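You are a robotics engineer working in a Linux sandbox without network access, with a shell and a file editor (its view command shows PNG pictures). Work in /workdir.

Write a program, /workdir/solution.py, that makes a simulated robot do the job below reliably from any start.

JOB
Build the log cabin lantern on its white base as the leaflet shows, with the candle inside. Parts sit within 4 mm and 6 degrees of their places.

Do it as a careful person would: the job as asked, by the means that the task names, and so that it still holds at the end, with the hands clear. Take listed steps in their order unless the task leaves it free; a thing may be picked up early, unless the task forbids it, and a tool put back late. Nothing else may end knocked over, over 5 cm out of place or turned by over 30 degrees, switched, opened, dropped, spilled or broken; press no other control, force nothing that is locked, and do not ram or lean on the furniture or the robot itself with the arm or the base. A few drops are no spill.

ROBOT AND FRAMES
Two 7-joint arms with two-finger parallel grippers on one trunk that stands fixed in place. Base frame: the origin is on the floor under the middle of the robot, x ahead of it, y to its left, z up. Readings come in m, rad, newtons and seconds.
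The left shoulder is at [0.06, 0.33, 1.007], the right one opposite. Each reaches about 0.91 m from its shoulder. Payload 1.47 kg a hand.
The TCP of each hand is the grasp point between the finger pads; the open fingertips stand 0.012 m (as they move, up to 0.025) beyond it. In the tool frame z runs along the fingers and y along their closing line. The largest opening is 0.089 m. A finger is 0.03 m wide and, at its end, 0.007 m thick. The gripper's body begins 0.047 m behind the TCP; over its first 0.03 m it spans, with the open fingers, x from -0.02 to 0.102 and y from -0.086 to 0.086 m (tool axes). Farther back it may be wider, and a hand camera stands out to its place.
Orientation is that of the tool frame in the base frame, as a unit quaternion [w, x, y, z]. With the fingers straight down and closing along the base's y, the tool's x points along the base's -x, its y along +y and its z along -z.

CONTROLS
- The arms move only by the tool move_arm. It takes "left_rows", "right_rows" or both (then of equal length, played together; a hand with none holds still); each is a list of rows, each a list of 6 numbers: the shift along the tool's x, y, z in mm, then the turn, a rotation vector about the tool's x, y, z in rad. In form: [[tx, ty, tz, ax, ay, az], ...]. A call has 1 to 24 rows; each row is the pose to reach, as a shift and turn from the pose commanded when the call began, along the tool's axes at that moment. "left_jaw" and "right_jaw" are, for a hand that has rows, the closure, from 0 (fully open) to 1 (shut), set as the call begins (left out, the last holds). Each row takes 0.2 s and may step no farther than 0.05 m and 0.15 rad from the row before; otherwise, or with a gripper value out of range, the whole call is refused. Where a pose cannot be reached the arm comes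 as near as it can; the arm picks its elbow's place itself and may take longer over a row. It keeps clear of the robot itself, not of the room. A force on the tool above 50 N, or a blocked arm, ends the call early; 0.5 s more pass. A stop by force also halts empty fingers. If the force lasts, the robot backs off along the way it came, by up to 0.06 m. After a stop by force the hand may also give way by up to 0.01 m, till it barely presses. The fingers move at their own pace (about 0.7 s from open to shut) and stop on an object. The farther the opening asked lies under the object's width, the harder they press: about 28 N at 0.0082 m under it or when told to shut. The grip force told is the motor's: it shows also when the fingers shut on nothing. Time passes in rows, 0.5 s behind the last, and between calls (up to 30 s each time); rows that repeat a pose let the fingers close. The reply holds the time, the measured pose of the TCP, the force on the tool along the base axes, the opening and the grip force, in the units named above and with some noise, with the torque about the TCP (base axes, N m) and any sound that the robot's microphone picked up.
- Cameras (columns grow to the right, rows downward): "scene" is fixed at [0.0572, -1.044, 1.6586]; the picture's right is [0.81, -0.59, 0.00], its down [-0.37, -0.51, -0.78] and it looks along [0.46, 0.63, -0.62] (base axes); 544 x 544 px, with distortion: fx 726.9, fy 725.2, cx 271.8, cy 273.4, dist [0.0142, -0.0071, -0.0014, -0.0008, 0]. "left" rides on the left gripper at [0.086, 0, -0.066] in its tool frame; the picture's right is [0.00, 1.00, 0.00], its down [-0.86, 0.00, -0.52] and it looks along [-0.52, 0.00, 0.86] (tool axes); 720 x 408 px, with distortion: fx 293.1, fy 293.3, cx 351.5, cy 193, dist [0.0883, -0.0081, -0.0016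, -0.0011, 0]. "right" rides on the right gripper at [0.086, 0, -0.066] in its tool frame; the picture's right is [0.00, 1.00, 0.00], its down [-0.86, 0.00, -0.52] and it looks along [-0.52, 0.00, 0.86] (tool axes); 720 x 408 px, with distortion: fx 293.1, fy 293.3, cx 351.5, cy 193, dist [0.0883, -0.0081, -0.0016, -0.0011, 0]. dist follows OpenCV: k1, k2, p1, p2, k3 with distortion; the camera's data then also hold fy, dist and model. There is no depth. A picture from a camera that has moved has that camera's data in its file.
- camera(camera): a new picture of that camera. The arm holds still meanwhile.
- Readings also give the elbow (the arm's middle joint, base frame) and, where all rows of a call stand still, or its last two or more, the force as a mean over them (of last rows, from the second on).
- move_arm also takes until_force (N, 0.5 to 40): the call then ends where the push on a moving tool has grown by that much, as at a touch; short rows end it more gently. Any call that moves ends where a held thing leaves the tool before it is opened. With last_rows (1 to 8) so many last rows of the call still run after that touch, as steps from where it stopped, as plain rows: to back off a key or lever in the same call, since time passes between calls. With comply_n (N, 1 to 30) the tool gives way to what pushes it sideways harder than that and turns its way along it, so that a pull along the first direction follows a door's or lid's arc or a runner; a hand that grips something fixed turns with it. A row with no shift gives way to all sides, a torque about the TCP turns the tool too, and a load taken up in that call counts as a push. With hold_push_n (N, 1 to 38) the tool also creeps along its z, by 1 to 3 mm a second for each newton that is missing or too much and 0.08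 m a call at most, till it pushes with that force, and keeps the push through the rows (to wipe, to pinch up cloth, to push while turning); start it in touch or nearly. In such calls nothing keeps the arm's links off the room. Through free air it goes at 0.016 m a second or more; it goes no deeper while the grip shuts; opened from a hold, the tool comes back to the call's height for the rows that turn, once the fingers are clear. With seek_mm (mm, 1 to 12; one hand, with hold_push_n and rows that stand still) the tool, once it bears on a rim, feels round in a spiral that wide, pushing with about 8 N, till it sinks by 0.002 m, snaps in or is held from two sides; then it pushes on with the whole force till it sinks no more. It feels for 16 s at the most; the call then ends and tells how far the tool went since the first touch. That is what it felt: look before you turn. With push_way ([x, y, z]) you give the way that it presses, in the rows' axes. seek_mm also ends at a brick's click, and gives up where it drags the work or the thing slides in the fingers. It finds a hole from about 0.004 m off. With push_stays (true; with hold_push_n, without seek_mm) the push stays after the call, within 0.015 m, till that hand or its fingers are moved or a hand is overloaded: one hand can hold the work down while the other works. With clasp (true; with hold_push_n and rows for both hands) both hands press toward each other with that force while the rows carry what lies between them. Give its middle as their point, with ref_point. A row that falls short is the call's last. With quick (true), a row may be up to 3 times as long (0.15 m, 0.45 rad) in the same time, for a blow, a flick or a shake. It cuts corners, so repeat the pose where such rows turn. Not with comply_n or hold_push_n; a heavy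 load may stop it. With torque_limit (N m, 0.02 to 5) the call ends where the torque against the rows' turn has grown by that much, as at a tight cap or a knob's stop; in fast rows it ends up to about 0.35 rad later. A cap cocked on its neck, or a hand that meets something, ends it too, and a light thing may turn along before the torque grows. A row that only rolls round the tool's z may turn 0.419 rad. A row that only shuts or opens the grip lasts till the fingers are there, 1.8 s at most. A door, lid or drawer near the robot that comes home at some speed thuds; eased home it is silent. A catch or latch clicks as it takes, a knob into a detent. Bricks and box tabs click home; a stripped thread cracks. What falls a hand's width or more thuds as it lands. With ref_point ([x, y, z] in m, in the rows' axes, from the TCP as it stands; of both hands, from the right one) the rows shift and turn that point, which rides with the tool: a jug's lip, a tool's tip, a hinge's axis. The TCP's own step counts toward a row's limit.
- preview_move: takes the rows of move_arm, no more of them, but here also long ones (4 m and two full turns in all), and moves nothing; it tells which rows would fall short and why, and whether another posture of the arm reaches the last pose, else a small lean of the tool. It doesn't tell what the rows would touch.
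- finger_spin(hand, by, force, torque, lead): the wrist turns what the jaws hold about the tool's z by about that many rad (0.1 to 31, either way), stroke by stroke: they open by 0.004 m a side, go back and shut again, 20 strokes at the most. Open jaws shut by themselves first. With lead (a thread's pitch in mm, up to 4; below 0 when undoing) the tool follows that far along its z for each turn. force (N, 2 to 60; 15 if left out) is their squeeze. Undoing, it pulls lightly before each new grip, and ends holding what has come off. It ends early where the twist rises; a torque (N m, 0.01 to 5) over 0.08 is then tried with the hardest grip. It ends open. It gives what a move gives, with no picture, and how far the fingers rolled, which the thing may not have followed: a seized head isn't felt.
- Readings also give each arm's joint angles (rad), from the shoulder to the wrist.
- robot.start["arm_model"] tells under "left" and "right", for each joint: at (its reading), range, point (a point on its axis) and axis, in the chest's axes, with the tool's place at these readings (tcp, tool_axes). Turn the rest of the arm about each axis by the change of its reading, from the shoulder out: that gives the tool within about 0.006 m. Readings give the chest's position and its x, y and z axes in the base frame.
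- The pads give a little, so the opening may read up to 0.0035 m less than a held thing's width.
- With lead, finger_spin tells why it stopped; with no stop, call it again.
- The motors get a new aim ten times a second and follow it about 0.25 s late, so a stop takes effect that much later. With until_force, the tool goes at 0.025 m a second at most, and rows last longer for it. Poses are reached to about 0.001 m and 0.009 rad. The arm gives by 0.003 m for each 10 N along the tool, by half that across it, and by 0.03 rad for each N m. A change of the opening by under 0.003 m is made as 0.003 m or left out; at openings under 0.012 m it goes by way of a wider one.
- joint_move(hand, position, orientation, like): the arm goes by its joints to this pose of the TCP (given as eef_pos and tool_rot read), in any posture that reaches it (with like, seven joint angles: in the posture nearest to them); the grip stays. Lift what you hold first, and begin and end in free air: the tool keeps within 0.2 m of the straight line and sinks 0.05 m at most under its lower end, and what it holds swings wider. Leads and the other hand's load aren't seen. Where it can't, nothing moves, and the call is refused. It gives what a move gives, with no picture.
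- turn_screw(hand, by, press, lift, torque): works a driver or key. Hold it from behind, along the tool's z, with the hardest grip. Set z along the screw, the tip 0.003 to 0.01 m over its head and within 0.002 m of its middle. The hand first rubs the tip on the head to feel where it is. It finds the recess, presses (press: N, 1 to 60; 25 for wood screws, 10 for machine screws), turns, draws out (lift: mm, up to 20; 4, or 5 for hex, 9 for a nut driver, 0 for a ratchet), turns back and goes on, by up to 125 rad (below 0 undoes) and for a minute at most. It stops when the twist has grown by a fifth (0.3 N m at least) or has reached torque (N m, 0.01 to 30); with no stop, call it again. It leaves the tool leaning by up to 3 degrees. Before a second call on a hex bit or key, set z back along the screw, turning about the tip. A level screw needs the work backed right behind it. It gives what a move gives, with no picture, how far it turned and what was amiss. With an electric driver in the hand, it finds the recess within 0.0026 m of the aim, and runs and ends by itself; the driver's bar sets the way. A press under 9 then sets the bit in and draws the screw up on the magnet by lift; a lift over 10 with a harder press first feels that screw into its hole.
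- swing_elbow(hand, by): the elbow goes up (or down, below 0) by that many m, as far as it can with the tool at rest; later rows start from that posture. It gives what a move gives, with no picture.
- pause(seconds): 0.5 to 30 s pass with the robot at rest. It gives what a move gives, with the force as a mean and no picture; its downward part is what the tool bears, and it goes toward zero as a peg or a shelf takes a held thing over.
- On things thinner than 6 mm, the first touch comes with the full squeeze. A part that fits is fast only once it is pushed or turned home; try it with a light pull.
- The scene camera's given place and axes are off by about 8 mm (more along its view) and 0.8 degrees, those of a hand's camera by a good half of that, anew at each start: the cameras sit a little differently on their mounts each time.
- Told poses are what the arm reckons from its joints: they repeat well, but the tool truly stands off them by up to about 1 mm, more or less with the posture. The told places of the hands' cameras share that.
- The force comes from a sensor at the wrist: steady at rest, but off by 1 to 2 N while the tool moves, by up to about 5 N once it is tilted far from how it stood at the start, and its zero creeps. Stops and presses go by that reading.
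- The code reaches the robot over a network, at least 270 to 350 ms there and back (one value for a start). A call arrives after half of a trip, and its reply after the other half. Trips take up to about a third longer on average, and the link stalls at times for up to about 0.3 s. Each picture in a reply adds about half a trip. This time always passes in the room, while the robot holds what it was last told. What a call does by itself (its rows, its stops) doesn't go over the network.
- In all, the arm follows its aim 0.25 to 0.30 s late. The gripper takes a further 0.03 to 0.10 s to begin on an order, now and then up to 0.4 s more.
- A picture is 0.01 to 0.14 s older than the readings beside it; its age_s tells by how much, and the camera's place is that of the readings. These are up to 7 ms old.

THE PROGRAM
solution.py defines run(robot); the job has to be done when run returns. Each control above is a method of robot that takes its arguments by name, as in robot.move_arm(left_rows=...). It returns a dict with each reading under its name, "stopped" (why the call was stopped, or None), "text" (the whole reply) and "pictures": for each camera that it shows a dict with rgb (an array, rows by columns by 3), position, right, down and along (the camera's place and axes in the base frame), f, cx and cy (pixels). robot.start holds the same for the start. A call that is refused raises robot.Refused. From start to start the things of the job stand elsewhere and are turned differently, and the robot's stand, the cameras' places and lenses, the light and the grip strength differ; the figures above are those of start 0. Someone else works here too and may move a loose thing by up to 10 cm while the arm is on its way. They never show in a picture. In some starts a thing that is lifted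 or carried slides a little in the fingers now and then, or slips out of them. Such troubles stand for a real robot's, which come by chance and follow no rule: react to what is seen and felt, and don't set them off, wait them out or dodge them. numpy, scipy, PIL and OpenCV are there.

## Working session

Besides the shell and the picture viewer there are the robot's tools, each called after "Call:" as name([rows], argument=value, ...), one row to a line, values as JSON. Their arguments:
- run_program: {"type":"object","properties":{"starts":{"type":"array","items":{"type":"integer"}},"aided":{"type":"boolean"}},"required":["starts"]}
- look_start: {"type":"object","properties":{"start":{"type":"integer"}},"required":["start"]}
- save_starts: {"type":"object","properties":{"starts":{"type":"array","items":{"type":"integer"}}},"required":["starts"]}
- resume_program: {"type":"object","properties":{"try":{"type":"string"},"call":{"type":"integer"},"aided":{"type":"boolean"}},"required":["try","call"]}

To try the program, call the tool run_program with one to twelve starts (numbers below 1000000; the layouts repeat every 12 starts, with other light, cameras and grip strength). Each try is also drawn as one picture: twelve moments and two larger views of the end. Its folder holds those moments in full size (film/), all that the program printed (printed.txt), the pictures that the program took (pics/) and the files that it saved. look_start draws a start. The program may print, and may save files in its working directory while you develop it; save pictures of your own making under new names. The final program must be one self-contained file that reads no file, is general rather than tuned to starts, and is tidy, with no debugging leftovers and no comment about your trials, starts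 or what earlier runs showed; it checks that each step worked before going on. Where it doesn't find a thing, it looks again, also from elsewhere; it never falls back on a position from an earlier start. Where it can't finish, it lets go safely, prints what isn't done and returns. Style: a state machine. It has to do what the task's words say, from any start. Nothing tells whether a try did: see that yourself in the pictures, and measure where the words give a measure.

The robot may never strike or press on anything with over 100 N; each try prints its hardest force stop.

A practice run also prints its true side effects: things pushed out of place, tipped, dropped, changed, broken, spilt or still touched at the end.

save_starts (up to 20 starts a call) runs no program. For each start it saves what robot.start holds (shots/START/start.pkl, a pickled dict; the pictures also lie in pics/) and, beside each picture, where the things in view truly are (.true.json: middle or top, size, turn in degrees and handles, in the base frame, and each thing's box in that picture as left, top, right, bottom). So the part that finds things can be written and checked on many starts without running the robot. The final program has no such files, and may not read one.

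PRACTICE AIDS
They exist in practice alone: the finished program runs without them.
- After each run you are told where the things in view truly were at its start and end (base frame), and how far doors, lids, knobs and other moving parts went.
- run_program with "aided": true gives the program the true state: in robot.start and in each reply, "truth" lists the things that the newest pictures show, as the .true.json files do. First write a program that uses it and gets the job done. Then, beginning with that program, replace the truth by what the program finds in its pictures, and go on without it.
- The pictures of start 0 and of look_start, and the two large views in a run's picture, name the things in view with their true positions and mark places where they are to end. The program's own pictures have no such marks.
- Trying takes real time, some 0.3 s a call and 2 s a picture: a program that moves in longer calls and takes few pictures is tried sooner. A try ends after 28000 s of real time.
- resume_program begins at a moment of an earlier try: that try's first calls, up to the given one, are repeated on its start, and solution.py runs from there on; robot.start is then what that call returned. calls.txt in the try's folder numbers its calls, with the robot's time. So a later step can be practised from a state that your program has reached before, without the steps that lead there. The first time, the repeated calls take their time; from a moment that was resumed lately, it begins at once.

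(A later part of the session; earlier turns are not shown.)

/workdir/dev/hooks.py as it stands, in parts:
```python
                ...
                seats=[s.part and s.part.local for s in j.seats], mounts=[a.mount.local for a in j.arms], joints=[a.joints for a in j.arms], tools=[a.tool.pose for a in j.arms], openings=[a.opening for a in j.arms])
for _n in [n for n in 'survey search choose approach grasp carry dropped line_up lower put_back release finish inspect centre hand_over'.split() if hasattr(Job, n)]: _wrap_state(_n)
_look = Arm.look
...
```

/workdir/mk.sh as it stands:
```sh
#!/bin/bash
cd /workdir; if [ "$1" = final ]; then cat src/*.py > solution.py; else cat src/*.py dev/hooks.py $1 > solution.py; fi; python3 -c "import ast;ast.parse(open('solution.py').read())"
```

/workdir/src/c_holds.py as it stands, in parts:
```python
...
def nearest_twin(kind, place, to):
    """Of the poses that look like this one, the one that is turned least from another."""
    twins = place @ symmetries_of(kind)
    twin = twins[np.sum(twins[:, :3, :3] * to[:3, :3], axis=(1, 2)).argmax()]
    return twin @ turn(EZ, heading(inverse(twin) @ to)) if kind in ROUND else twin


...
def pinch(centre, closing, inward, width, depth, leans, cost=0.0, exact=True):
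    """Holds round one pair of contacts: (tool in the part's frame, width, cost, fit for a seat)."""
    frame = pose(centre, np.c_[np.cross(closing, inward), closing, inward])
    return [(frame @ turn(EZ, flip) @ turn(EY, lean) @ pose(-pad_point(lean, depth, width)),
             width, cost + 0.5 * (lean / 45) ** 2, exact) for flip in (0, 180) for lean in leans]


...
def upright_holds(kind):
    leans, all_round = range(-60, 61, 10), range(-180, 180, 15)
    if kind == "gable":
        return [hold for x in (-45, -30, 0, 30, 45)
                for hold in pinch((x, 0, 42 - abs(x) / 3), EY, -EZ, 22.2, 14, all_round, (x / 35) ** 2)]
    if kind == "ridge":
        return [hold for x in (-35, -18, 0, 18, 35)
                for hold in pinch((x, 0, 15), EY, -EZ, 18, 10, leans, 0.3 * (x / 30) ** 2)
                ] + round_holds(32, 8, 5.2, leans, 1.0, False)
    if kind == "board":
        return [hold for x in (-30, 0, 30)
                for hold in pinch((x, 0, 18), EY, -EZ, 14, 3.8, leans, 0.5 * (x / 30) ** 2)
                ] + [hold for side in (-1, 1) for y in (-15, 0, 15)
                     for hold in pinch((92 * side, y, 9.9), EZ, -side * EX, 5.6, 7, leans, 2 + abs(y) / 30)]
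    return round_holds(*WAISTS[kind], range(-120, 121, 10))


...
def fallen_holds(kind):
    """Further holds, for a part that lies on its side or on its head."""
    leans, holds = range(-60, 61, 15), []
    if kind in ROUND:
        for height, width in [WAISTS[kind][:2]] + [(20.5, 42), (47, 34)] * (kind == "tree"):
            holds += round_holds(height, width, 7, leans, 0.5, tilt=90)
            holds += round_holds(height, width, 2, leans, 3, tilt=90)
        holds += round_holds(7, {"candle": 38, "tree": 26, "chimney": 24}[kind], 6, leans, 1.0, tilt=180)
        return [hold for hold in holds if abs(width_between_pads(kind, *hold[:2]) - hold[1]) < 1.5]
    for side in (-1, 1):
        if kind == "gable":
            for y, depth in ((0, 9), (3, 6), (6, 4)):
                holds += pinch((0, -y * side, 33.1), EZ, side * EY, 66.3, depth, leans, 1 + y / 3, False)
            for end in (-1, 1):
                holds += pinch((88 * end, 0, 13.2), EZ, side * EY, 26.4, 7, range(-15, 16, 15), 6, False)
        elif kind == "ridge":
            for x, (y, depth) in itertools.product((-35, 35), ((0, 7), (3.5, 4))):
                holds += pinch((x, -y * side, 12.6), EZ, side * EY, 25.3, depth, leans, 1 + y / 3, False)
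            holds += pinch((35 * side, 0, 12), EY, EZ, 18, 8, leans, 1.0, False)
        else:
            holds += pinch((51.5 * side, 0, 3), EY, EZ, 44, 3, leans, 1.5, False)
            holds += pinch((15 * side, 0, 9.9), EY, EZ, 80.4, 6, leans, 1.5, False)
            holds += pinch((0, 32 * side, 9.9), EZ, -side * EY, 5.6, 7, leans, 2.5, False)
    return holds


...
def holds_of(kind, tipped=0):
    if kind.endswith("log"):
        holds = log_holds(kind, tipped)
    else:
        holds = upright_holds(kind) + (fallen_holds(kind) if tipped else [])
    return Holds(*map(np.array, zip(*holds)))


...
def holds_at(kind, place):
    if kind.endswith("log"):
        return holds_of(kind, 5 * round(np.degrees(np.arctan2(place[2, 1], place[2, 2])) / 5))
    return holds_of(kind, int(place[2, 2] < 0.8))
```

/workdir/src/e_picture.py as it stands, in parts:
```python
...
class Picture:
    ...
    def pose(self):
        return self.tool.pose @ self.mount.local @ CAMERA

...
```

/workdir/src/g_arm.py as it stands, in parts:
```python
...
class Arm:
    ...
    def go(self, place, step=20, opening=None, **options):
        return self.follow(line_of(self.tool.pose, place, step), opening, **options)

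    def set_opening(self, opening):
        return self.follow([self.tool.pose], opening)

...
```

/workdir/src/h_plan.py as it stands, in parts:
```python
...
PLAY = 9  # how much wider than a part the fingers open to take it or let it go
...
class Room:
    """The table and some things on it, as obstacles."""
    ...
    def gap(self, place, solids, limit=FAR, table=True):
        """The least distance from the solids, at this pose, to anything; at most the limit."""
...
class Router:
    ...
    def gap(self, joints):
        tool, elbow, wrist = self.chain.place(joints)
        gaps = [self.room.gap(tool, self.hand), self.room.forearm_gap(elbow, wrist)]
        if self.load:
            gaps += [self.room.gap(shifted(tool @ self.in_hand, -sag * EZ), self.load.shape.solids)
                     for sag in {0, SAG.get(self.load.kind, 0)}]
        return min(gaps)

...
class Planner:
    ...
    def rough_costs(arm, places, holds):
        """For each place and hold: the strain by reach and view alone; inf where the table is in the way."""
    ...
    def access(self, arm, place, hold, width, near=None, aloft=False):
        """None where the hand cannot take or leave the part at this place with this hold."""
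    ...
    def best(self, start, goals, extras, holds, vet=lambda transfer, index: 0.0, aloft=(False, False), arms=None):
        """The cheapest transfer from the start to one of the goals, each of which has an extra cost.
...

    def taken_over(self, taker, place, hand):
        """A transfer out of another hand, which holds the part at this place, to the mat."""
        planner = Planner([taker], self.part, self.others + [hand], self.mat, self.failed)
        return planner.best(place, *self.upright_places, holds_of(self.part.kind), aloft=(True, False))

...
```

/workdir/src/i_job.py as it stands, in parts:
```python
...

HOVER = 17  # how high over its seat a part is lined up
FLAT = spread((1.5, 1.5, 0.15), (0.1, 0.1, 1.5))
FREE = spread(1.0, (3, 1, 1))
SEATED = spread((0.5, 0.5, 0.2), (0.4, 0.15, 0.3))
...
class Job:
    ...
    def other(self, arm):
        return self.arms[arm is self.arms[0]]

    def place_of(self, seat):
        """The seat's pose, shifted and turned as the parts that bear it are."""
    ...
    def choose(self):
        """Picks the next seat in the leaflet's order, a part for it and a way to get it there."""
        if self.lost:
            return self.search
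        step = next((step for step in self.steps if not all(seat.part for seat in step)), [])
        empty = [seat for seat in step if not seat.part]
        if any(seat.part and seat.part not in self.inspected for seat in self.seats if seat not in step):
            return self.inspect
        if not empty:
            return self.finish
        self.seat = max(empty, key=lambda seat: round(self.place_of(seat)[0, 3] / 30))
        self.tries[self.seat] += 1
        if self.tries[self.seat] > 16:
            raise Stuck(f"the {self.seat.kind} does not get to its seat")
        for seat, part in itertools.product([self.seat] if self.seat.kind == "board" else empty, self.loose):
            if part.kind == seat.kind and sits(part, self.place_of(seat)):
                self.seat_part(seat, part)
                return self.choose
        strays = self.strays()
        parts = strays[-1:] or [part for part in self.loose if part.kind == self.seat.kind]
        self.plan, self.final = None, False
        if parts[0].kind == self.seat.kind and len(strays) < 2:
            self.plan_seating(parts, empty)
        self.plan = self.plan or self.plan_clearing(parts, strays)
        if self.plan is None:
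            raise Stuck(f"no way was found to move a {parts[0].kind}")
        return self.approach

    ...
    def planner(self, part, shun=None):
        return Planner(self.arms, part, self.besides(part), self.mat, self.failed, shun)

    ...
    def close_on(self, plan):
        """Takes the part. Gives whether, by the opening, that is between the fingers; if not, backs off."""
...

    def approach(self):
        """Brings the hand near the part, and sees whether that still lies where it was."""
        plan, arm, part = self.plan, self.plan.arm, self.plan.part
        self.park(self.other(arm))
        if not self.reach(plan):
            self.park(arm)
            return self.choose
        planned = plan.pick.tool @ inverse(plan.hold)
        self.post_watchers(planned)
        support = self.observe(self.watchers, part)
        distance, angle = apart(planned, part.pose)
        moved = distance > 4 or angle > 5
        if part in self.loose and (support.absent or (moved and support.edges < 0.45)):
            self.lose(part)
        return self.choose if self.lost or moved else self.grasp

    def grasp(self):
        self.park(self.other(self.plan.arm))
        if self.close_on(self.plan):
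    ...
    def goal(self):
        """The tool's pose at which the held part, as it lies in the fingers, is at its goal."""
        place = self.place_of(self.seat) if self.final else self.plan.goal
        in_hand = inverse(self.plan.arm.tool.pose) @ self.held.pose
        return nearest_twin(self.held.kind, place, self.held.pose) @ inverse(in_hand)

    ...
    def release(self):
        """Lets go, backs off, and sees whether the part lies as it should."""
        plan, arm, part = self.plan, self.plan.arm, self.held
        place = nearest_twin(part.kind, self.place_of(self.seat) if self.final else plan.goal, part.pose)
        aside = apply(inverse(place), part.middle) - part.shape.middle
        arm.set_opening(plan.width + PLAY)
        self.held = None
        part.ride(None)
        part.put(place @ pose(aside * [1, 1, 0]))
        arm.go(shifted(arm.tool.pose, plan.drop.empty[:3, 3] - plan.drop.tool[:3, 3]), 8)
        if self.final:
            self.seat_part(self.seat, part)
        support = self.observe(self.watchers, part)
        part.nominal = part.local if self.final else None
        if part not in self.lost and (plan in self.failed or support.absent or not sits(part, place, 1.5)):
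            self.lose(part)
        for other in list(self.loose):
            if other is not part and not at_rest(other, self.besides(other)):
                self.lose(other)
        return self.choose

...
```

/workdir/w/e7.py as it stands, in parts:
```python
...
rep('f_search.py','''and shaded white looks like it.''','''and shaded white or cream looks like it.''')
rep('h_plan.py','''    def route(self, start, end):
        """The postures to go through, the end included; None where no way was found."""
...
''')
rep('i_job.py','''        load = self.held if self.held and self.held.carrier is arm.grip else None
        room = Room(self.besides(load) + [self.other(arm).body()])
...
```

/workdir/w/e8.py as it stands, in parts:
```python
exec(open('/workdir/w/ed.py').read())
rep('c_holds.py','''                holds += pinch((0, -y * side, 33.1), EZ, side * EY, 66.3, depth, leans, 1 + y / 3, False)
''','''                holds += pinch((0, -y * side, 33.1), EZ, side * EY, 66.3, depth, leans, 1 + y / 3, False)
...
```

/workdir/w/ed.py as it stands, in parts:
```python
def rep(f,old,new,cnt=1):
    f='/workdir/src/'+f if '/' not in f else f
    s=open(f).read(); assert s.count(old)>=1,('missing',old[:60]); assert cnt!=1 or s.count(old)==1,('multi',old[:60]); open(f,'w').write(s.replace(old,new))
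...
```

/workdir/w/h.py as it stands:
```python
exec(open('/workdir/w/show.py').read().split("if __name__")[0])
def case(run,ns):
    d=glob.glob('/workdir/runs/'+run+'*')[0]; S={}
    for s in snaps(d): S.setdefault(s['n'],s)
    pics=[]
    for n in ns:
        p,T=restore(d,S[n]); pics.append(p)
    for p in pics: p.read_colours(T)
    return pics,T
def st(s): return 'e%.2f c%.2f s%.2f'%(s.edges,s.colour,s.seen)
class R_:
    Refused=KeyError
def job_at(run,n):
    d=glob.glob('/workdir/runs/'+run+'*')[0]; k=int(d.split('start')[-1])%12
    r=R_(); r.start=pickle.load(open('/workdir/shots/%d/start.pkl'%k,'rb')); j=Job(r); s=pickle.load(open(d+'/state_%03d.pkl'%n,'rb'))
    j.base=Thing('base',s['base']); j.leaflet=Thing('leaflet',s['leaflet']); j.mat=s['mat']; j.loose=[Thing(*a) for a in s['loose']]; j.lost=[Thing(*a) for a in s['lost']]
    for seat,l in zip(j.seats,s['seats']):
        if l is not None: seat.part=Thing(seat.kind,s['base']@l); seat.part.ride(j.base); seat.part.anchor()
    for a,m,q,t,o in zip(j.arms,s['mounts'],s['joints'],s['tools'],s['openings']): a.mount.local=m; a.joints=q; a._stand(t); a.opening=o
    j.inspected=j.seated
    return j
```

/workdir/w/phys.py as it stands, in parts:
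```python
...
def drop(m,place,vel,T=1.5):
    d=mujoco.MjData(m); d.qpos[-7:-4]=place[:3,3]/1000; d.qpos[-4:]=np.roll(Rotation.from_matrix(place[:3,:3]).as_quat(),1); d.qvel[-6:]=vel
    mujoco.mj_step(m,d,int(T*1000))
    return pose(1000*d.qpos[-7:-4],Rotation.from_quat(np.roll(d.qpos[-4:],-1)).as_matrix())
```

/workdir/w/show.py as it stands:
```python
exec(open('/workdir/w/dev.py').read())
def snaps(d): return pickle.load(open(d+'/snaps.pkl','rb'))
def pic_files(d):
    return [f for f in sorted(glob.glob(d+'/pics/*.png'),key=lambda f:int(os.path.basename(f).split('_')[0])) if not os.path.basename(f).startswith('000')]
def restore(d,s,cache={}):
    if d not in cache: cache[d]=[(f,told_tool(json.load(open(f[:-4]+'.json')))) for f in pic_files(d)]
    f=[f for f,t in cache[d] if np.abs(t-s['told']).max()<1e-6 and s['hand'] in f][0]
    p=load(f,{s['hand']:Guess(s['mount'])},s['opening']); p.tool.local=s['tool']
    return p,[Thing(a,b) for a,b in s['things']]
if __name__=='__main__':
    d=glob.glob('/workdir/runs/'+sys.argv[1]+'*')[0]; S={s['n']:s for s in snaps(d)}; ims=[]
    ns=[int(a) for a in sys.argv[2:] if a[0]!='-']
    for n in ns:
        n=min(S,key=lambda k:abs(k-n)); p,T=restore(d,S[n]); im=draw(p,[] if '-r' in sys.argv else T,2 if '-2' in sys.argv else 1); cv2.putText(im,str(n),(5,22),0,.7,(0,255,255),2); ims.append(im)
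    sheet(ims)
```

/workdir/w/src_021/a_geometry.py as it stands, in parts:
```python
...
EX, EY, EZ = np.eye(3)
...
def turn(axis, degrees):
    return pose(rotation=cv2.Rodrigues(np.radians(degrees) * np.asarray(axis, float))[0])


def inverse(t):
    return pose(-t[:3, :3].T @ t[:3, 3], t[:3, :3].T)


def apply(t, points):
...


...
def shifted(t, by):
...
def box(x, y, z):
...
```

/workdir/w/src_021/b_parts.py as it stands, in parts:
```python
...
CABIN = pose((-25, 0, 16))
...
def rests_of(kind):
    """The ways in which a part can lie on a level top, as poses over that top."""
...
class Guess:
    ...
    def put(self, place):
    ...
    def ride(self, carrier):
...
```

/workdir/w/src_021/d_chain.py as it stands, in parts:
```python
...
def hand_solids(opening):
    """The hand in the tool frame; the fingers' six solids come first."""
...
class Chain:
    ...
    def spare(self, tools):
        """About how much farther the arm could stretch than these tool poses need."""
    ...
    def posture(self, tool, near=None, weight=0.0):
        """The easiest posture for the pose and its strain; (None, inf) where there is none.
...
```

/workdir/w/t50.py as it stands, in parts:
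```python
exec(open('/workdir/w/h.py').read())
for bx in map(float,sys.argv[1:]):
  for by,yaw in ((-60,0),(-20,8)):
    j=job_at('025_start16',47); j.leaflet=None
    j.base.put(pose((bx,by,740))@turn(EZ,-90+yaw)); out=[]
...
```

```bash
cd /workdir; rm -rf w/src_025; cp -r src w/src_025; cat w/ed.py; cat > w/e9.py <<'E'
exec(open('/workdir/w/ed.py').read())
rep('c_holds.py','''    leans, all_round = range(-60, 61, 10), range(-180, 180, 15)
''','''    leans, all_round = range(-60, 61, 10), range(-180, 180, 15)
    if kind == "base":
        return [hold for x, y, z in apply(CABIN, box((-70, 70), (-70, -25, 0, 25, 70), [5]))
                for hold in pinch((x, y, z), EX, -EZ, 22.4, 3.7, leans, (x / 70) ** 2 + (y / 70) ** 2)]
''')
rep('h_plan.py','''    def taken_over(self, taker, place, hand):
''','''    def slid(self, x):
        """A transfer that draws the part over the mat toward the robot, as near to that x as there is room."""
        start, solids = self.part.pose, self.part.shape.solids
        room = Room([other for other in self.others if other.carrier is not self.part])
        needed = room.gap(start, solids, 16, False) - 1
        shifts = np.array([shift for shift in box(range(-150, -19, 10), range(-40, 41, 20), [0])
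                           if all(room.gap(shifted(start, share * shift), solids, 16, False) > needed
                                  for share in (0.25, 0.5, 0.75, 1))]).reshape(-1, 3)
        places = np.array([shifted(start, shift) for shift in shifts]).reshape(-1, 4, 4)
        extras = np.abs(places[:, 0, 3] - x) / 10 + np.abs(shifts[:, 1]) / 40
        return self.best(start, places, extras, holds_of(self.part.kind))

    def taken_over(self, taker, place, hand):
''')
rep('i_job.py','''HOVER = 17  # how high over its seat a part is lined up
''','''HOVER = 17  # how high over its seat a part is lined up
FARTHEST = 750  # up to this x of the base, the arms reach all the seats
''')
rep('i_job.py','''        if not empty:
            return self.finish
''','''        if not empty:
            return self.finish
        if self.base.pose[0, 3] > FARTHEST and self.tries[self.base] < 4:
            self.tries[self.base] += 1
            self.plan, self.final = self.planner(self.base).slid(FARTHEST - 20), False
            return self.approach if self.plan else self.choose
''')
rep('i_job.py','''        return self.choose if self.lost or moved else self.grasp

    def grasp(self):
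''','''        if self.lost or moved:
            return self.choose
        return self.slide if part is self.base else self.grasp

    def slide(self):
        """Draws the base, which stands too far away, nearer by one of its sills, and sees where it has got to."""
        plan, arm, was = self.plan, self.plan.arm, self.base.pose
        if self.close_on(plan):
            start = arm.tool.pose
            arm.go(shifted(start, (plan.goal - was)[:3, 3]), 5, until_force=20)
            self.base.ride(None)
            self.base.put(shifted(was, (arm.tool.pose - start)[:3, 3] * [1, 1, 0]))
            self.open_and_back_off()
        self.inspected = []
        return self.inspect

    def grasp(self):
''')
rep('i_job.py','''    def approach(self):
''','''    def open_and_back_off(self):
        plan, arm, self.held = self.plan, self.plan.arm, None
        arm.set_opening(plan.width + PLAY)
        arm.go(shifted(arm.tool.pose, (plan.drop.empty - plan.drop.tool)[:3, 3]), 8)

    def approach(self):
''')
rep('i_job.py','''        plan, arm, part = self.plan, self.plan.arm, self.held
        place = nearest_twin(part.kind, self.place_of(self.seat) if self.final else plan.goal, part.pose)
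        aside = apply(inverse(place), part.middle) - part.shape.middle
        arm.set_opening(plan.width + PLAY)
        self.held = None
        part.ride(None)
        part.put(place @ pose(aside * [1, 1, 0]))
        arm.go(shifted(arm.tool.pose, plan.drop.empty[:3, 3] - plan.drop.tool[:3, 3]), 8)
''','''        plan, part = self.plan, self.held
        place = nearest_twin(part.kind, self.place_of(self.seat) if self.final else plan.goal, part.pose)
        aside = apply(inverse(place), part.middle) - part.shape.middle
        part.ride(None)
        part.put(place @ pose(aside * [1, 1, 0]))
        self.open_and_back_off()
''')
E
python3 w/e9.py; sed -i "s/ inspect centre hand_over'/ inspect centre hand_over slide'/" dev/hooks.py; ./mk.sh; cat w/dev.py | head -12; cat > w/t51.py <<'E'
exec(open('/workdir/w/h.py').read())
for run,ns in (('025_start16',(47,71,113,152,286)),('025_start12',(49,73))):
  for n in ns:
   for dx in (0,30):
    j=job_at(run,n); j.base.put(shifted(j.base.pose,(dx,0,0))); t0=time.time(); p=j.planner(j.base).slid(730)
    print(run,n,dx,j.base.pose[:2,3],p and (p.arm.name,p.goal[:2,3],p.hold[:3,3],p.pick.tool[:3,2].round(1),round(p.cost,1)),'%.1fs'%(time.time()-t0),flush=True)
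E
python3 w/t51.py
```

```text
def rep(f,old,new,cnt=1):
    f='/workdir/src/'+f if '/' not in f else f
    s=open(f).read(); assert s.count(old)>=1,('missing',old[:60]); assert cnt!=1 or s.count(old)==1,('multi',old[:60]); open(f,'w').write(s.replace(old,new))
def cut(f,a,b,new):
    f='/workdir/src/'+f if '/' not in f else f
    s=open(f).read(); i=s.index(a); j=s.index(b,i+1) if b else len(s); open(f,'w').write(s[:i]+new+s[j:])
import json,glob,os,pickle,time,re,sys
for f in sorted(glob.glob('/workdir/src/*.py')): exec(compile(open(f).read(),f,'exec'))
np.set_printoptions(precision=2,suppress=True,linewidth=170,legacy='1.25')
def load(f,mounts,opening=88.8):
    f=f.replace('.png','')
    d=json.load(open(f+'.json')); d['rgb']=cv2.imread(f+'.png')[:,:,::-1].copy()
    t=Guess(carrier=Guess(told_tool(d)),nominal=np.eye(4))
    p=Picture(d,t,mounts['left' if 'left' in f else 'right'],[(t,hand_solids(round(opening))[:6])]); p.name=f; p.rgb=d['rgb']
    return p
def draw(p,things,f=1,crop=None,gamma=0.8):
    im=cv2.resize((255*(p.rgb[:,:,::-1]/255.)**gamma).astype(np.uint8),None,fx=f,fy=f,interpolation=cv2.INTER_CUBIC)
    if things:
025_start16 47 0 [805.68 -57.02] ('right', array([725.68, -37.02]), array([45.  , -1.67, 46.23]), array([ 0.5, -0. , -0.9]), 1.6) 0.2s
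025_start16 47 30 [835.68 -57.02] ('right', array([725.68, -37.02]), array([45.  , -1.67, 46.23]), array([ 0.5, -0. , -0.9]), 1.9) 0.2s
025_start16 71 0 [804.8  -56.79] ('right', array([734.8 , -36.79]), array([45.  , -1.67, 46.23]), array([ 0.5, -0. , -0.9]), 1.6) 0.2s
025_start16 71 30 [834.8  -56.79] ('right', array([734.8 , -36.79]), array([45.  , -1.67, 46.23]), array([ 0.5, -0. , -0.9]), 1.9) 0.2s
025_start16 113 0 [805.03 -57.28] ('right', array([725.03, -37.28]), array([ 45.  , -24.06,  45.69]), array([ 0.3, -0. , -0.9]), 1.9) 0.2s
025_start16 113 30 [835.03 -57.28] ('right', array([725.03, -37.28]), array([45.  , -1.67, 46.23]), array([ 0.5, -0. , -0.9]), 1.9) 0.2s
025_start16 152 0 [804.73 -56.72] ('right', array([724.73, -36.72]), array([ 45.  , -24.06,  45.69]), array([ 0.3, -0. , -0.9]), 3.2) 0.3s
025_start16 152 30 [834.73 -56.72] ('right', array([734.73, -56.72]), array([45.  , -1.67, 46.23]), array([ 0.5, -0. , -0.9]), 3.0) 0.4s
025_start16 286 0 [805.16 -57.2 ] ('right', array([705.16, -37.2 ]), array([45.  ,  0.94, 45.69]), array([ 0.3, -0. , -0.9]), 6.5) 0.3s
025_start16 286 30 [835.16 -57.2 ] None 0.2s
025_start12 49 0 [779.69 -65.15] ('right', array([729.69, -45.15]), array([45.  ,  0.94, 45.69]), array([ 0.3,  0. , -0.9]), 1.1) 0.1s
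025_start12 49 30 [809.69 -65.15] ('right', array([729.69, -65.15]), array([45.  , -1.67, 46.23]), array([ 0.5,  0. , -0.9]), 0.7) 0.2s
025_start12 73 0 [779.23 -64.97] ('right', array([729.23, -44.97]), array([45.  ,  0.94, 45.69]), array([ 0.3,  0. , -0.9]), 1.1) 0.1s
025_start12 73 30 [809.23 -64.97] ('right', array([729.23, -64.97]), array([45.  , -1.67, 46.23]), array([ 0.5,  0. , -0.9]), 0.7) 0.2s
```

```bash
cd /workdir; python3 w/sum.py 025_start13 | cut -c1-230 | tail -50; cat dev/chaos.py; cat w/chaos_a.py | head -40
```

```text
== 025_start13 1391 610  Stopped: not found: tree | Not in place: tree
   190 84 plan short log [ 592. -238.9 740. ] final [709.3 49.6 767.1] right z [ 3. -0. -9.] [ 3. 0. -9.] w 22.8 at [-5.7 -0. 29.9] cost 0.2 c
     209 92 CHAOS short log [715.4 21.2 822.3]
     212 95 DROPPED
     249 111 gather piled [('short log', ([711.2, 20.1, 783.4]), ([0., 0., 1.]), 'e0.80 c0.93')]
   584 267 plan gable [642.4 387.7 740.1] final [709.7 48.8 810.8] left z [ 3. 0. -10.] [ 3. 0. -10.] w 22.2 at [-3.6 -0. 55.8] cost 0.2 cpu 0
     605 275 CHAOS gable [717.2 205.3 890.7]
     608 277 move l 2 [709.9 209.6 922. ] F [0.3 0.1 0. ] w30.0 heard: thud
     609 278 DROPPED
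     646 292 gather fallen [('gable', ([681.9, 159.8, 751.1]), ([ 0., 1., -0.]), 'e0.80 c0.66')]
      heights 4.5 0.2  687 307  gable [ 80
   692 311 plan gable [688.7 192. 751.6] HAND [630. 219. 842.8] left z [ 3. -0. -10.] [ 3. -8. -6.] w 26.4 at [83.7 20.6 13.2] cost 7.4 cpu 22
     737 321 HAND_OVER
   958 436 plan board [671.5 -22.3 848.2] final [754. -19.4 847.6] left z [ 3. -9. 2.] [ 3. -9. -2.] w 5.6 at [113.6 3.1 9.9] cost 15.6 cpu 0.
     987 449 REFUSED joint_move it found no way there; nothing moved
  1053 482 plan tree [ 634.2 -521.6 739.8] final [ 765.9 -157.6 756.5] right z [ 1. 3. -9.] [ 1. 3. -9.] w 34 at [-1.3 -4.9 59.2] cost 0.2 cpu
    1074 490 CHAOS tree [ 762. -233.2 854.8]
    1079 493 DROPPED
    1093 500 gather fallen [('tree', ([ 561.3, -105.2, 757.3]), ([ 0.2, 1. , -0.2]), 'e0.68 c0.75')]
  1159 531 plan tree [536. -76.1 765.7] final [ 668.7 -160.9 756.6] right z [-2. 5. -9.] [-0. 10. -3.] w 42 at [ 0. 19.2 24.4] cost 9.8 cpu 0.
    1182 541 CHAOS tree [ 650.6 -133.7 989.1]
    1185 543 move r 2 [ 636.6 -153.7 999.4] F [ 1.6 -1.2 -0.2] w50.5 heard: thud, thud
    1186 544 move r 1 [ 636.7 -153.9 999.2] F [ 1.6 -1.2 -0.2] w0.0 heard: thud, thud, thud
    1186 544 DROPPED
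   worst seat 1.6 inspected 2.0
_rng = np.random.default_rng(); _carry = Job.carry; _P = CHAOS_P
def carry(self):
    plan, arm = self.plan, self.plan.arm
    if _rng.random() > _P(self) or self.tries[self.seat] > 2 or plan.pick.aloft: return _carry(self)
    arm.go(shifted(arm.tool.pose, plan.pick.loaded[:3, 3] - plan.pick.tool[:3, 3]), 8)
    route = Router(Room(self.besides(self.held)), arm, self.held, 10).route(arm.joints, plan.drop.loaded_joints)
    if not route or not self.holding(): return _carry(self)
    way = [arm.joints] + route; s = (1 - _rng.random() ** 2 * .8) * len(route); i = min(int(s), len(route) - 1)
    for q in way[1:i + 1]: arm.swing(q)
    arm.swing(way[i] + (s - i) * (way[i + 1] - way[i]))
    _log('  CHAOS', plan.part.kind, self.held.middle)
    arm.go(arm.tool.pose @ from_twist(_rng.normal(size=6) * spread(4, 4)), 4, until_force=5)
    arm.follow([shifted(arm.tool.pose, (0, 0, 8 * k)) for k in (1, 2)], min(plan.width + 8, WIDEST))
    arm.set_opening(0)
    return self.dropped
Job.carry = carry
_rng = np.random.default_rng(); _carry = Job.carry; _P = lambda job: {"chimney": 0.5, "tree": 0.2, "board": 0.15, "ridge": 0.3, "gable": 0.6}.get(job.plan.part.kind, 0.08) * (job.tries[job.seat] < 2)
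def carry(self):
    plan, arm = self.plan, self.plan.arm
    if _rng.random() > _P(self) or self.tries[self.seat] > 2 or plan.pick.aloft: return _carry(self)
    arm.go(shifted(arm.tool.pose, plan.pick.loaded[:3, 3] - plan.pick.tool[:3, 3]), 8)
    route = Router(Room(self.besides(self.held)), arm, self.held, 10).route(arm.joints, plan.drop.loaded_joints)
    if not route or not self.holding(): return _carry(self)
    way = [arm.joints] + route; s = (1 - _rng.random() ** 2 * .8) * len(route); i = min(int(s), len(route) - 1)
    for q in way[1:i + 1]: arm.swing(q)
    arm.swing(way[i] + (s - i) * (way[i + 1] - way[i]))
    _log('  CHAOS', plan.part.kind, self.held.middle)
    arm.go(arm.tool.pose @ from_twist(_rng.normal(size=6) * spread(4, 4)), 4, until_force=5)
    arm.follow([shifted(arm.tool.pose, (0, 0, 8 * k)) for k in (1, 2)], min(plan.width + 8, WIDEST))
    arm.set_opening(0)
    return self.dropped
Job.carry = carry
_fh = fallen_holds
def fallen_holds(kind): return [h if kind != 'gable' or h[1] < 60 else (h[0], h[1], h[2] + 12, h[3]) for h in _fh(kind)]
```

```bash
cd /workdir; python3 w/sum.py 025_start15 | cut -c1-230 | tail -30; python3 w/sum.py 025_start14 025_start17 | cut -c1-200 | tail -70
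```

```text
   447 202 plan pale log [588.4 233.7 739.8] final [763. -6.4 799.2] right z [ 1. 6. -8.] [ 1. 6. -8.] w 22.8 at [25.6 -1.8 31.8] cost 0.9 cpu
     465 209 move r 6 [588.2 208.7 811.3] F [-0.8 0.5 -0.3] w0.0 stopped in row 6 (right hand): the held thing left the tool; the commanded pose is now the
     465 209 DROPPED
     478 215 REFUSED joint_move it found no way there; nothing moved
     493 219 gather upright [('pale log', ([551. , 229.5, 750.7]), ([-0., -0., 1.]), 'e0.80 c0.90')]
   533 237 plan pale log [699.7 231.2 739.5] final [663.2 -2.9 799.3] left z [ 0. -2. -10.] [ -0. -2. -10.] w 22.8 at [-3.1 -0. 28.5] cost 0.0
     555 247 CHAOS pale log [667.7 9.7 848.8]
     559 250 DROPPED
     599 265 gather piled [('pale log', ([662.7, 7.4, 816.5]), ([-0. , -0.9, 0.4]), 'e0.77 c0.56')]
      heights 4.1 3.2 3.0  655 282  pale log [
   716 309 plan gable [ 858.5 -497.3 739.8] final [711.1 -75.1 810.2] right z [ 5. -1. -9.] [ 5. -0. -9.] w 22.2 at [-7.7 -0. 56.9] cost 0.4 c
     736 317 CHAOS gable [ 808.6 -238.2 887.3]
     739 319 move r 2 [ 793.4 -232.9 930.4] F [ 1. 0.9 -1. ] w30.0 heard: thud
     740 320 DROPPED
     757 327 gather piled [('gable', ([ 812.3, -172.5, 763.5]), ([-0.1, -1. , 0. ]), 'e0.72 c0.71')]
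   757 327 plan gable [ 811.5 -205.6 762.9] HAND [ 630. -219. 842.8] right z [ 1. 0. -10.] [ 3. 8. -6.] w 26.4 at [-92.3 -20.6 13.2] cost 8.2 
     790 336 HAND_OVER
     817 350 see gable e0.82 c0.84 s0.99 moved [ 1. 0.5 -7.5 0.4 -0.4 0.1] 
   831 356 plan gable [780.1 200.1 740.1] final [710.1 -75.7 810.2] left z [ 5. -0. -9.] [ 5. -0. -9.] w 22.2 at [-7.7 -0. 56.9] cost 0.3 cpu 
     851 366 see gable e0.61 c0.59 s0.79 moved [-2.5 0.5 -3.5 -0.1 5.8 -0.1] 
     856 368 see gable e0.67 c0.68 s0.81 moved [-0.6 -0.6 -9.6 -0.5 -1.7 -0.2] 
     859 370 see gable e0.82 c0.61 s0.83 moved [ 1. 0. -3.4 0.1 -2.3 0.1] 
      heights 2.4 1.6 0.5  878 377  gable [780
     883 381 seated gable [2.8 0.8 0.1 0.3 0. 1.5]
     901 389 insp ok gable [ 0.9 0.6 0.5 -0. -0.1 0.6] e0.86 c0.63 s1.86 abs 3.0
   901 389 plan ridge [ 882.2 -340.9 739.7] STAGE [ 640. -360. 740.] right z [ 6. -2. -8.] [ 6. -3. -8.] w 8 at [-2.7 -4.7 55.6] cost 6.1 cpu 
     922 397 CHAOS ridge [ 808.3 -347.8 828.7]
     927 400 DROPPED
     940 407 gather fallen [('ridge', ([ 927.7, -330.6, 748.2]), ([-0., -1., 0.]), 'e0.49 c0.78')]
   worst seat 2.9 inspected 3.0
== 025_start14 1257 549  The lantern is built.
   202 83 plan short log [ 582.1 -236.9 739.5] final [724.1 40.8 766.6] right z [ 3. 0. -9.] [ 3. 0. -9.] w 22.8 at [-5.7 -0. 29.9] cost 0.3 c
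     221 90 CHAOS short log [724.3 41.1 817.4]
     225 93 DROPPED
     261 109 gather piled [('short log', ([720.5, 39.5, 783.5]), ([0. , 1. , 0.1]), 'e0.68 c0.88')]
      heights 6.0 6.0 5.1 5.0 5.4  331 133  short log 
      heights 4.9 5.0 4.7 4.9 5.1  361 146  short log 
   261 109 plan short log [720.3 50.2 782. ] final [723.9 40.6 766.7] left z [ 6. 3. -7.] [ 7. -6. -4.] w 22.8 at [-24.4 24.5 24.9] cost 9.7 c
     361 146 PUT_BACK
     370 149 BASE [-2. -0. 0. -0. 0. 0.]
     381 153 lose short log [721.4 50.1 782.2]
     418 168 gather piled [('short log', ([721.7, 39. , 783.5]), ([0. , 1. , 0.1]), 'e0.70 c0.89')]
   862 369 plan ridge [ 845.9 -361. 739.7] STAGE [ 780. -520. 740.] right z [ 5. -2. -9.] [ 2. -4. -9.] w 8 at [ 0. 2.5 55.9] cost 5.6 cpu 0.2
     883 377 CHAOS ridge [ 795.6 -487.2 806.9]
     888 380 DROPPED
     897 385 gather upright [('ridge', ([ 779.9, -494.9, 759.5]), ([0., 0., 1.]), 'e0.65 c0.80')]
      heights 1.7 1.5 1186 520  chimney [8
   worst seat 0.9 inspected 1.3
== 025_start17 1532 671  The lantern is built.
   142 59 plan dark log [816.6 273.8 739.6] final [665.5 -7.8 756. ] left z [ 2. -2. -10.] [ 3. -2. -10.] w 22.8 at [ 0.9 6. 33.1] cost 2.0 cp
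     157 67 CHAOS dark log [664.9 -7.9 817.8]
     161 70 DROPPED
     198 84 gather upright [('dark log', ([617.2, -7.8, 750.7]), ([-0., 0., 1.]), 'e0.74 c0.90')]
   198 84 plan dark log [617.2 -7.8 739.9] final [665.3 -8.2 756.1] right z [ 2. 6. -7.] [ 2. 7. -7.] w 22.8 at [-34.8 -6.4 34.6] cost 3.1 cpu
     221 91 lose dark log [617.5 -7.7 739.9]
     253 106 gather upright [('dark log', ([617.7, -7.9, 750.8]), ([-0., 0., 1.]), 'e0.73 c0.91')]
   253 106 plan dark log [617.7 -7.9 740. ] final [665.2 -8.4 756.1] left z [ 3. -3. -9.] [ 3. -3. -9.] w 22.8 at [-17.2 -9. 35.5] cost 3.6 cp
     273 115 lose board [ 558.5 -103.2 739.5]
     273 115 see dark log e0.80 c0.70 s0.87 moved [ 0.1 -0. 1. 2. 0.9 0.2] LOST board
     309 133 gather fallen [('board', ([539.7, -50.8, 751.2]), ([-0., 0., 1.]), 'e0.79 c0.84')]
   330 140 plan short log [ 600.2 -240.8 739.7] final [713.5 63.5 766.9] right z [ 3. -0. -9.] [ 3. 0. -9.] w 22.8 at [-5.7 -0. 29.9] cost 0.2
     350 148 CHAOS short log [ 682.2 -155.7 819.7]
     355 151 DROPPED
     392 166 gather fallen [('short log', ([ 676. , -221.3, 757.2]), ([ 0.1, -0.8, 0.6]), 'e0.60 c0.92')]
   392 166 plan short log [ 681. -228.6 751.1] final [713.2 63.8 767. ] right z [ 3. -1. -9.] [ 1. 6. -8.] w 22.8 at [-20.9 -14.8 28.5] cost 4
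     409 170 see short log e0.90 c0.86 s1.00 moved [ 0.3 -1.2 1. -3.1 -1.2 -0.7] 
   433 182 plan short log [ 575.5 -303.3 739.7] final [718.8 -76.5 767. ] right z [ 2. -0. -10.] [ 2. 0. -10.] w 22.8 at [-3.1 -0. 28.5] cost 
     438 185 see short log e0.88 c0.86 s1.00 moved [-0.7 -3.2 -0.1 0.1 -0.1 -2.1] 
   711 319 plan gable [603.3 399.8 739.9] final [714.3 63.3 810.2] left z [ 3. -1. -10.] [ 3. 0. -10.] w 22.2 at [-3.6 -0. 55.8] cost 0.2 cpu 
     732 327 CHAOS gable [715.2 63.2 914.5]
     736 330 DROPPED
     769 345 gather piled [('gable', ([708.9, 29.4, 832.6]), ([-0., 1., -0.]), 'e0.87 c0.71')]
   769 345 plan gable [711.2 62.5 832.6] HAND [ 630. -168.8 858.7] left z [ -0. 0. -10.] [ 5. -3. -8.] w 26.4 at [-88. 17.5 13.2] cost 7.9 cpu
     815 354 HAND_OVER
   883 389 plan gable [ 580. -321. 740.] final [719.3 -76. 810.2] right z [ 1. 2. -10.] [ 3. 0. -10.] w 22.2 at [-3.6 -0. 55.8] cost 0.4 cpu 0
     899 396 CHAOS gable [ 709.6 -128.6 903.4]
     902 398 move r 2 [ 711.7 -128.9 942.9] F [ 0.3 0.3 -0.8] w30.0 heard: thud
     904 399 DROPPED
     943 415 gather piled [('gable', ([ 718. , -117.4, 788.9]), ([ 0. , -0.6, 0.8]), 'e0.78 c0.78')]
   943 415 plan gable [ 719. -137.8 762.7] HAND [ 570. -219. 842.8] right z [ 2. 8. -6.] [ 3. 8. -6.] w 66.3 at [ 2.4 -24. 33.1] cost 18.3 cpu
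     987 423 HAND_OVER
      heights 2.6 1028 443  gable [ 71
  1391 620 plan tree [ 617.1 -484.3 739.5] final [ 673.5 -147.3 756.4] right z [ 0. 2. -10.] [ -0. 2. -10.] w 34 at [ 0. -3. 57.7] cost 0.2 cp
    1411 628 CHAOS tree [ 677.4 -176.7 855.7]
    1416 631 DROPPED
    1456 646 gather fallen [('tree', ([ 684. , -265.6, 756.7]), ([ 0. , 1. , -0.2]), 'e0.73 c0.76')]
   worst seat 1.6 inspected 1.8
```

```bash
cd /workdir; cat dev/tip.py; cat > w/e10.py <<'E'
exec(open('/workdir/w/ed.py').read())
rep('c_holds.py','''            holds += pinch((35 * side, 0, 12), EY, EZ, 18, 8, leans, 1.0, False)
''','''            for x, roll in itertools.product((-35, 35), (-20, 20)):
                _, inward, closing = turn(EX, roll)[:3, :3].T
                holds += pinch((x, -2.4 * side, 12.6), closing, side * inward, 28.3, 1.7, leans, 5, False)
            holds += pinch((35 * side, 0, 12), EY, EZ, 18, 8, leans, 1.0, False)
''')
E
python3 w/e10.py; ls runs/025_start15/state* | tail -3; cat > w/t52.py <<'E'
exec(open('/workdir/w/h.py').read())
for dx in (0,-20,-40,-60):
    j=job_at('025_start15',407); r=[t for t in j.loose if t.kind=='ridge'][0]; r.put(shifted(r.pose,(dx,0,0))); t0=time.time()
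    try: 
        j.choose(); p=j.plan
        print(dx,r.middle,r.pose[:3,0],p.part.kind,p.arm.name,p.drop.aloft,p.goal[:3,3],p.width,p.pick.tool[:3,2].round(1),round(p.cost,1),'%.1fs'%(time.time()-t0),flush=True)
    except Stuck as e: print(dx,e)
E
python3 w/t52.py
```

```text
_rng = np.random.default_rng(); _TODO = list(_rng.permutation(['gable', 'ridge', 'board'])) + list(_rng.permutation(['short log', 'chimney', 'tree', 'gable'])); _SP = [False]
def _choose(self):
    if self.lost: return self.search
    self.final, self.seat = False, self.seats[0]
    tipped = [p for p in self.loose if p.pose[2, 2] < .97 or not at_rest(p, [])]
    _SP[0] = not tipped
    if tipped:
        self.tries['x'] += 1
        if self.tries['x'] > 30: raise Stuck('loop')
        self.plan = self.plan_clearing(tipped[:1], tipped)
        if not self.plan: raise Stuck('no plan')
    elif _TODO: self.plan = cheapest(self.planner(p).aside() for p in self.loose if p.kind == _TODO[0])
    else: return self.finish
    return self.approach
Job.choose = _choose; _wrap_state('choose')
_lu = Job.line_up
def line_up(self):
    if not _SP[0]: return _lu(self)
    plan, arm = self.plan, self.plan.arm; kind = _TODO.pop(0); mid = self.held.shape.middle
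    for _ in range(300):
        a = _rng.choice([-1, 1]) * (_rng.uniform(100, 125) if kind == 'board' else _rng.uniform(70, 95))
        tool = shifted(plan.goal @ pose(mid) @ turn(EZ, _rng.uniform(0, 360)) @ turn(EX, a) @ pose(-mid) @ plan.hold, _rng.uniform(55, 140) * EZ)
        q, s = arm.chain.posture(tool, arm.joints, .1)
        if s < 4 and Room(self.besides(self.held)).gap(tool, hand_solids(60)) > 15 and self.travel(arm, q): break
    _log('  CHAOS', kind, arm.tool.pose[:3, 3], a)
    arm.follow(line_of(arm.tool.pose, arm.tool.pose @ pose(-50 * EZ), 9), min(plan.width + 30, WIDEST))
    return self.dropped
Job.line_up = line_up
runs/025_start15/state_381.pkl
runs/025_start15/state_389.pkl
runs/025_start15/state_407.pkl
0 [ 927.68 -330.64  748.22] [ 0.24 -0.97 -0.  ] board right False [ 700. -320.  740.] 14.0 [ 0.  -0.2 -1. ] 0.3 1.3s
-20 [ 907.68 -330.64  748.22] [ 0.24 -0.97 -0.  ] board right False [ 680. -340.  740.] 14.0 [ 0.  -0.2 -1. ] 0.4 1.3s
-40 [ 887.68 -330.64  748.22] [ 0.24 -0.97 -0.  ] board right False [ 660. -340.  740.] 14.0 [ 0.  -0.2 -1. ] 0.5 1.3s
-60 [ 867.68 -330.64  748.22] [ 0.24 -0.97 -0.  ] board right False [ 640. -340.  740.] 14.0 [ 0.  -0.2 -1. ] 0.6 1.3s
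```

```bash
cd /workdir; cat > w/t52.py <<'E'
exec(open('/workdir/w/h.py').read())
for dx in (0,-20,-40,-60,-80,-100):
    j=job_at('025_start15',407); r=[t for t in j.loose if t.kind=='ridge'][0]; r.put(shifted(r.pose,(dx,0,0))); t0=time.time()
    j.loose=[t for t in j.loose if t.kind!='board']
    pl=j.planner(r); H=holds_at('ridge',r.pose); arm=j.arms[1]
    c=pl.rough_costs(arm,r.pose[None],H)[0]; sp=arm.chain.spare(r.pose@H.tools)
    out={}
    for w in np.unique(H.widths):
        i=np.flatnonzero((H.widths==w)&np.isfinite(c)); out[w]=(len(i),sum(pl.access(arm,r.pose,H.tools[k],w) is not None for k in i), round(sp[(H.widths==w)&((r.pose@H.tools)[:,2,2]<-.5)].max(initial=-999)))
    print(dx,r.pose[2,:3],r.middle,out)
E
python3 w/t52.py
```

```text
0 [-0.   -1.    0.05] [ 927.68 -330.64  748.22] {8.0: (0, 0, -275), 18.0: (0, 0, -999), 25.3: (0, 0, -100), 28.3: (0, 0, -25)}
-20 [-0.   -1.    0.05] [ 907.68 -330.64  748.22] {8.0: (0, 0, -256), 18.0: (0, 0, -999), 25.3: (0, 0, -80), 28.3: (0, 0, -5)}
-40 [-0.   -1.    0.05] [ 887.68 -330.64  748.22] {8.0: (0, 0, -236), 18.0: (0, 0, -999), 25.3: (0, 0, -61), 28.3: (6, 0, 15)}
-60 [-0.   -1.    0.05] [ 867.68 -330.64  748.22] {8.0: (0, 0, -216), 18.0: (0, 0, -999), 25.3: (0, 0, -41), 28.3: (18, 0, 35)}
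-80 [-0.   -1.    0.05] [ 847.68 -330.64  748.22] {8.0: (0, 0, -197), 18.0: (0, 0, -999), 25.3: (0, 0, -21), 28.3: (22, 0, 55)}
-100 [-0.   -1.    0.05] [ 827.68 -330.64  748.22] {8.0: (0, 0, -177), 18.0: (0, 0, -999), 25.3: (0, 0, -2), 28.3: (24, 0, 75)}
```

```bash
cd /workdir; python3 - <<'E'
import glob,re
for f in sorted(glob.glob('/workdir/runs/0[12]*/log.txt')):
    L=open(f).read().split('\n'); plan=None; chaos=False
    for i,l in enumerate(L):
        if ' plan ' in l: plan=l; chaos=False
        if 'CHAOS' in l: chaos=True
        if l.endswith('DROPPED') and not chaos and plan:
            g=[x for x in L[i:i+80] if 'gather' in x and '[(' in x][:1]
            print(f[14:26],re.sub(r'\s+',' ',plan)[8:62],'|',re.sub(r'\s+',' ',L[i-1])[8:45],'|',re.sub(r'\s+|array',' ',g[0])[14:100] if g else '')
E
```

```text
017_start5/l  plan pale log [765.3 -4.4 800.3] STAGE [780. 500. 740 |  move l 6 [761.5 21.4 870.6] F [ 1.3  | 
017_start8/l  plan board [549.8 -73.8 738.4] STAGE [682.4 -23. 847. |  join l 0 [591.8 -54.3 963.8] F [-1.9 | r upright [('board',  ([581.5, -69.5, 739.6]), 1.0)]
019_start1/l lan board [ 752.3 -322.9 739.9] STAGE [ 780. -340. 740 | oin r 0 [ 780.4 -340.3 823.5] F [-0.1 | upright [('board',  ([ 779.4, -337.3, 751.3]),  ([ 0., -0., 1.]), 'e0.79 c0.79')]
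020_start25/ plan dark log [810.4 249.6 739.9] final [660.7 -23.5 7 | move l 6 [805.6 272.9 812.2] F [ 0. 0 |  upright [('dark log',  ([811.9, 252.1, 750.8]),  ([-0., 0., 1.]), 'e0.76 c0.88')]
020_start29/ plan short log [ 605.2 -359.5 739.9] final [717.5 -75. |  move r 6 [ 601.3 -358.3 807.1] F [0. | r upright [('short log',  ([ 608.5, -341.7, 750.9]),  ([ 0., -0., 1.]), 'e0.64 c0.80')
020_start33/  plan pale log [587. 256.4 739.8] final [766.6 -22.8 7 |  join r 0 [588.4 227.3 839.1] F [ 1.4 | r upright [('pale log',  ([592.3, 240.9, 750.7]),  ([0., 0., 1.]), 'e0.76 c0.91')]
021_start26/  plan short log [ 579.8 -307.6 739.5] final [724.7 40. |  join r 0 [ 665. -232. 837.6] F [-2.2 | r fallen [('short log',  ([ 655.8, -271.3, 755.7]),  ([0.1, 0.3, 0.9]), 'e0.55 c0.92')
021_start26/  plan pale log [756.3 249.7 739.4] final [675.5 -29.9  |  move l 6 [755.5 252.7 806.7] F [ 0.  | r upright [('pale log',  ([725.3, 256.7, 750.9]),  ([-0. , 0.6, 0.8]), 'e0.68 c0.90')]
022_start1/l plan dark log [810.2 249.9 739.9] final [660.9 -23.2 7 |  join l 0 [806.9 272.5 810.8] F [ 0.2 | r upright [('dark log',  ([812.5, 260.6, 750.7]),  ([-0., 0., 1.]), 'e0.66 c0.90')]
022_start1/l  plan dark log [656.7 -23.9 758.7] final [661. -23.1 7 |  move r 6 [659.6 -29.6 826.9] F [ 0.2 | r piled [('dark log',  ([660.5, -22.6, 766.6]),  ([-0., 0., 1.]), 'e0.73 c0.71')]
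022_start1/l  plan pale log [696.3 218.2 739.9] final [660.8 -23.5  |  move l 6 [696.6 221.9 839.2] F [ 0.5 | r upright [('pale log',  ([694.7, 217.4, 750.7]),  ([0., 0., 1.]), 'e0.73 c0.95')]
022_start1/l  plan short log [ 588.1 -354.1 740. ] final [708.1 48. |  join r 0 [ 729.2 -141.7 846.9] F [ 0 | r upright [('short log',  ([ 774.7, -204.8, 751.1]),  ([ 0. , -0.8, 0.6]), 'e0.69 c0.9
022_start5/l  plan pale log [709.9 179.6 758.9] HAND [ 630. -189.9  |  move l 6 [719.9 197. 818. ] F [ 0.5  | r piled [('pale log',  ([720.4, 183.1, 760.2]),  ([0.1, 1. , 0.1]), 'e0.65 c0.92')]
022_start5/l  plan short log [ 710. -184.2 749.7] HAND [ 570. -206. |  join r 0 [ 622.3 -190.6 898.9] F [-0 | r upright [('short log',  ([ 662. , -221.3, 751.1]),  ([ 0. , -0.9, 0.4]), 'e0.69 c0.9
024_start10/  plan short log [ 602.2 -412.5 739.9] final [706.5 -74 |  join r 0 [ 678. -230.6 836.2] F [-0. | r upright [('short log',  ([ 696. , -194.9, 751.2]),  ([0. , 0.8, 0.5]), 'e0.75 c0.92'
024_start10/  plan ridge [ 581. -340.9 740. ] final [707.1 -4.3 861 |  move r 7 [ 578.2 -346.8 817.3] F [-0 | r upright [('ridge',  ([ 580.5, -339.4, 759.8]),  ([-0., 0., 1.]), 'e0.63 c0.80')]
024_start9/l  plan ridge [ 860.7 -292. 739.4] STAGE [ 780. -520. 74 |  join r 0 [ 821.9 -409.9 838.3] F [-1 | r upright [('ridge',  ([ 864.2, -385.8, 759.5]),  ([ 0., -0., 1.]), 'e0.62 c0.81')]
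025_start12/  plan gable [599.8 139.9 740. ] final [776.7 28.8 810. |  join l 0 [678.9 83.6 978.7] F [ 0.3  | r fallen [('gable',  ([683.6, 134. , 750.5]),  ([ 0., -1., 0.]), 'e0.81 c0.73')]
025_start15/  plan pale log [588.4 233.7 739.8] final [763. -6.4 79 |  move r 6 [588.2 208.7 811.3] F [-0.8 | r upright [('pale log',  ([551. , 229.5, 750.7]),  ([-0., -0., 1.]), 'e0.80 c0.90')]
```

```bash
cd /workdir; cat > w/t52.py <<'E'
exec(open('/workdir/w/h.py').read())
R=rests_of('ridge'); R=R[np.abs(R[:,2,1])>.9]
for x,rest,yaw in ((890,0,90),(880,1,90),(870,0,-80),(850,1,-100)):
    j=job_at('025_start15',407); r=[t for t in j.loose if t.kind=='ridge'][0]; r.put(pose((x,-330,740))@turn(EZ,yaw)@R[rest]); t0=time.time()
    pl=j.planner(r); H=holds_at('ridge',r.pose); arm=j.arms[1]
    c=pl.rough_costs(arm,r.pose[None],H)[0]; sp=arm.chain.spare(r.pose@H.tools)
    out={}
    for w in np.unique(H.widths):
        i=np.flatnonzero((H.widths==w)&np.isfinite(c)); out[w]=(len(i),sum(pl.access(arm,r.pose,H.tools[k],w) is not None for k in i), round(sp[(H.widths==w)&((r.pose@H.tools)[:,2,2]<-.5)].max(initial=-999)))
    print(x,r.pose[2,:3],r.middle,out)
    for k in i[:6]:
        t=r.pose@H.tools[k]; hand=hand_solids(37); print('   ',t[:3,2].round(1),pl.room.gap(t,hand[:4],9),Room([r]).gap(t,hand[4:],6),pl.room.gap(t,hand[4:],16),arm.chain.posture(t)[1])
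    j.choose(); p=j.plan
    print(p.part.kind,p.arm.name,p.drop.aloft,p.goal[:3,3],p.width,p.pick.tool[:3,2].round(1),round(p.cost,1),'%.1fs'%(time.time()-t0),flush=True)
E
python3 w/t52.py
```

```text
890 [0. 1. 0.] [ 896.47 -330.76  749.  ] {8.0: (0, 0, -278), 18.0: (0, 0, -999), 25.3: (0, 0, -105), 28.3: (0, 0, -19)}
board right False [ 660. -340.  740.] 14.0 [ 0.  -0.2 -1. ] 0.5 1.4s
880 [ 0. -1.  0.] [ 873.53 -330.76  749.  ] {8.0: (0, 0, 88), 18.0: (0, 0, -999), 25.3: (0, 0, -96), 28.3: (0, 0, -10)}
board right False [ 640. -340.  740.] 14.0 [ 0.  -0.2 -1. ] 0.6 1.2s
870 [0. 1. 0.] [ 863.5  -330.37  749.  ] {8.0: (0, 0, 98), 18.0: (0, 0, -999), 25.3: (0, 0, -74), 28.3: (2, 2, 10)}
    [ 0.4 -0.2 -0.9] 1.751460817990278 6 16 2.5324956942766232
    [ 0.4 -0.2 -0.9] 1.751460817990278 6 16 2.5341639834296164
ridge right True [ 570.   -211.27  853.9 ] 28.3 [ 0.4 -0.2 -0.9] 11.7 8.1s
850 [ 0. -1.  0.] [ 856.5  -330.37  749.  ] {8.0: (0, 0, -226), 18.0: (0, 0, -999), 25.3: (0, 0, -53), 28.3: (18, 16, 31)}
    [ 0.3 -0.1 -0.9] 1.7751118011632343 6 16 1.7282745544636957
    [ 0.4  0.2 -0.9] 1.7514608179901643 6 16 0.3920954722937418
    [ 0.4  0.4 -0.8] 1.682119643889223 6 16 0.38164199635275875
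    [ 0.4  0.7 -0.7] 1.5718137652836504 6 10.516156708390326 2.339268888151271
    [ 0.4  0.7 -0.7] 1.5718137652836504 -8.43325285513162 3.894094521853617 2.333295766279325
    [ 0.4  0.4 -0.8] 1.682119643889223 6 16 0.3800844898958272
ridge right True [570.   181.54 863.28] 28.3 [ 0.3 -0.1 -0.9] 8.3 14.4s
```

```bash
cd /workdir; ./mk.sh; awk 'length>120' src/*.py; grep -c CHAOS solution.py
```

```text
0
```

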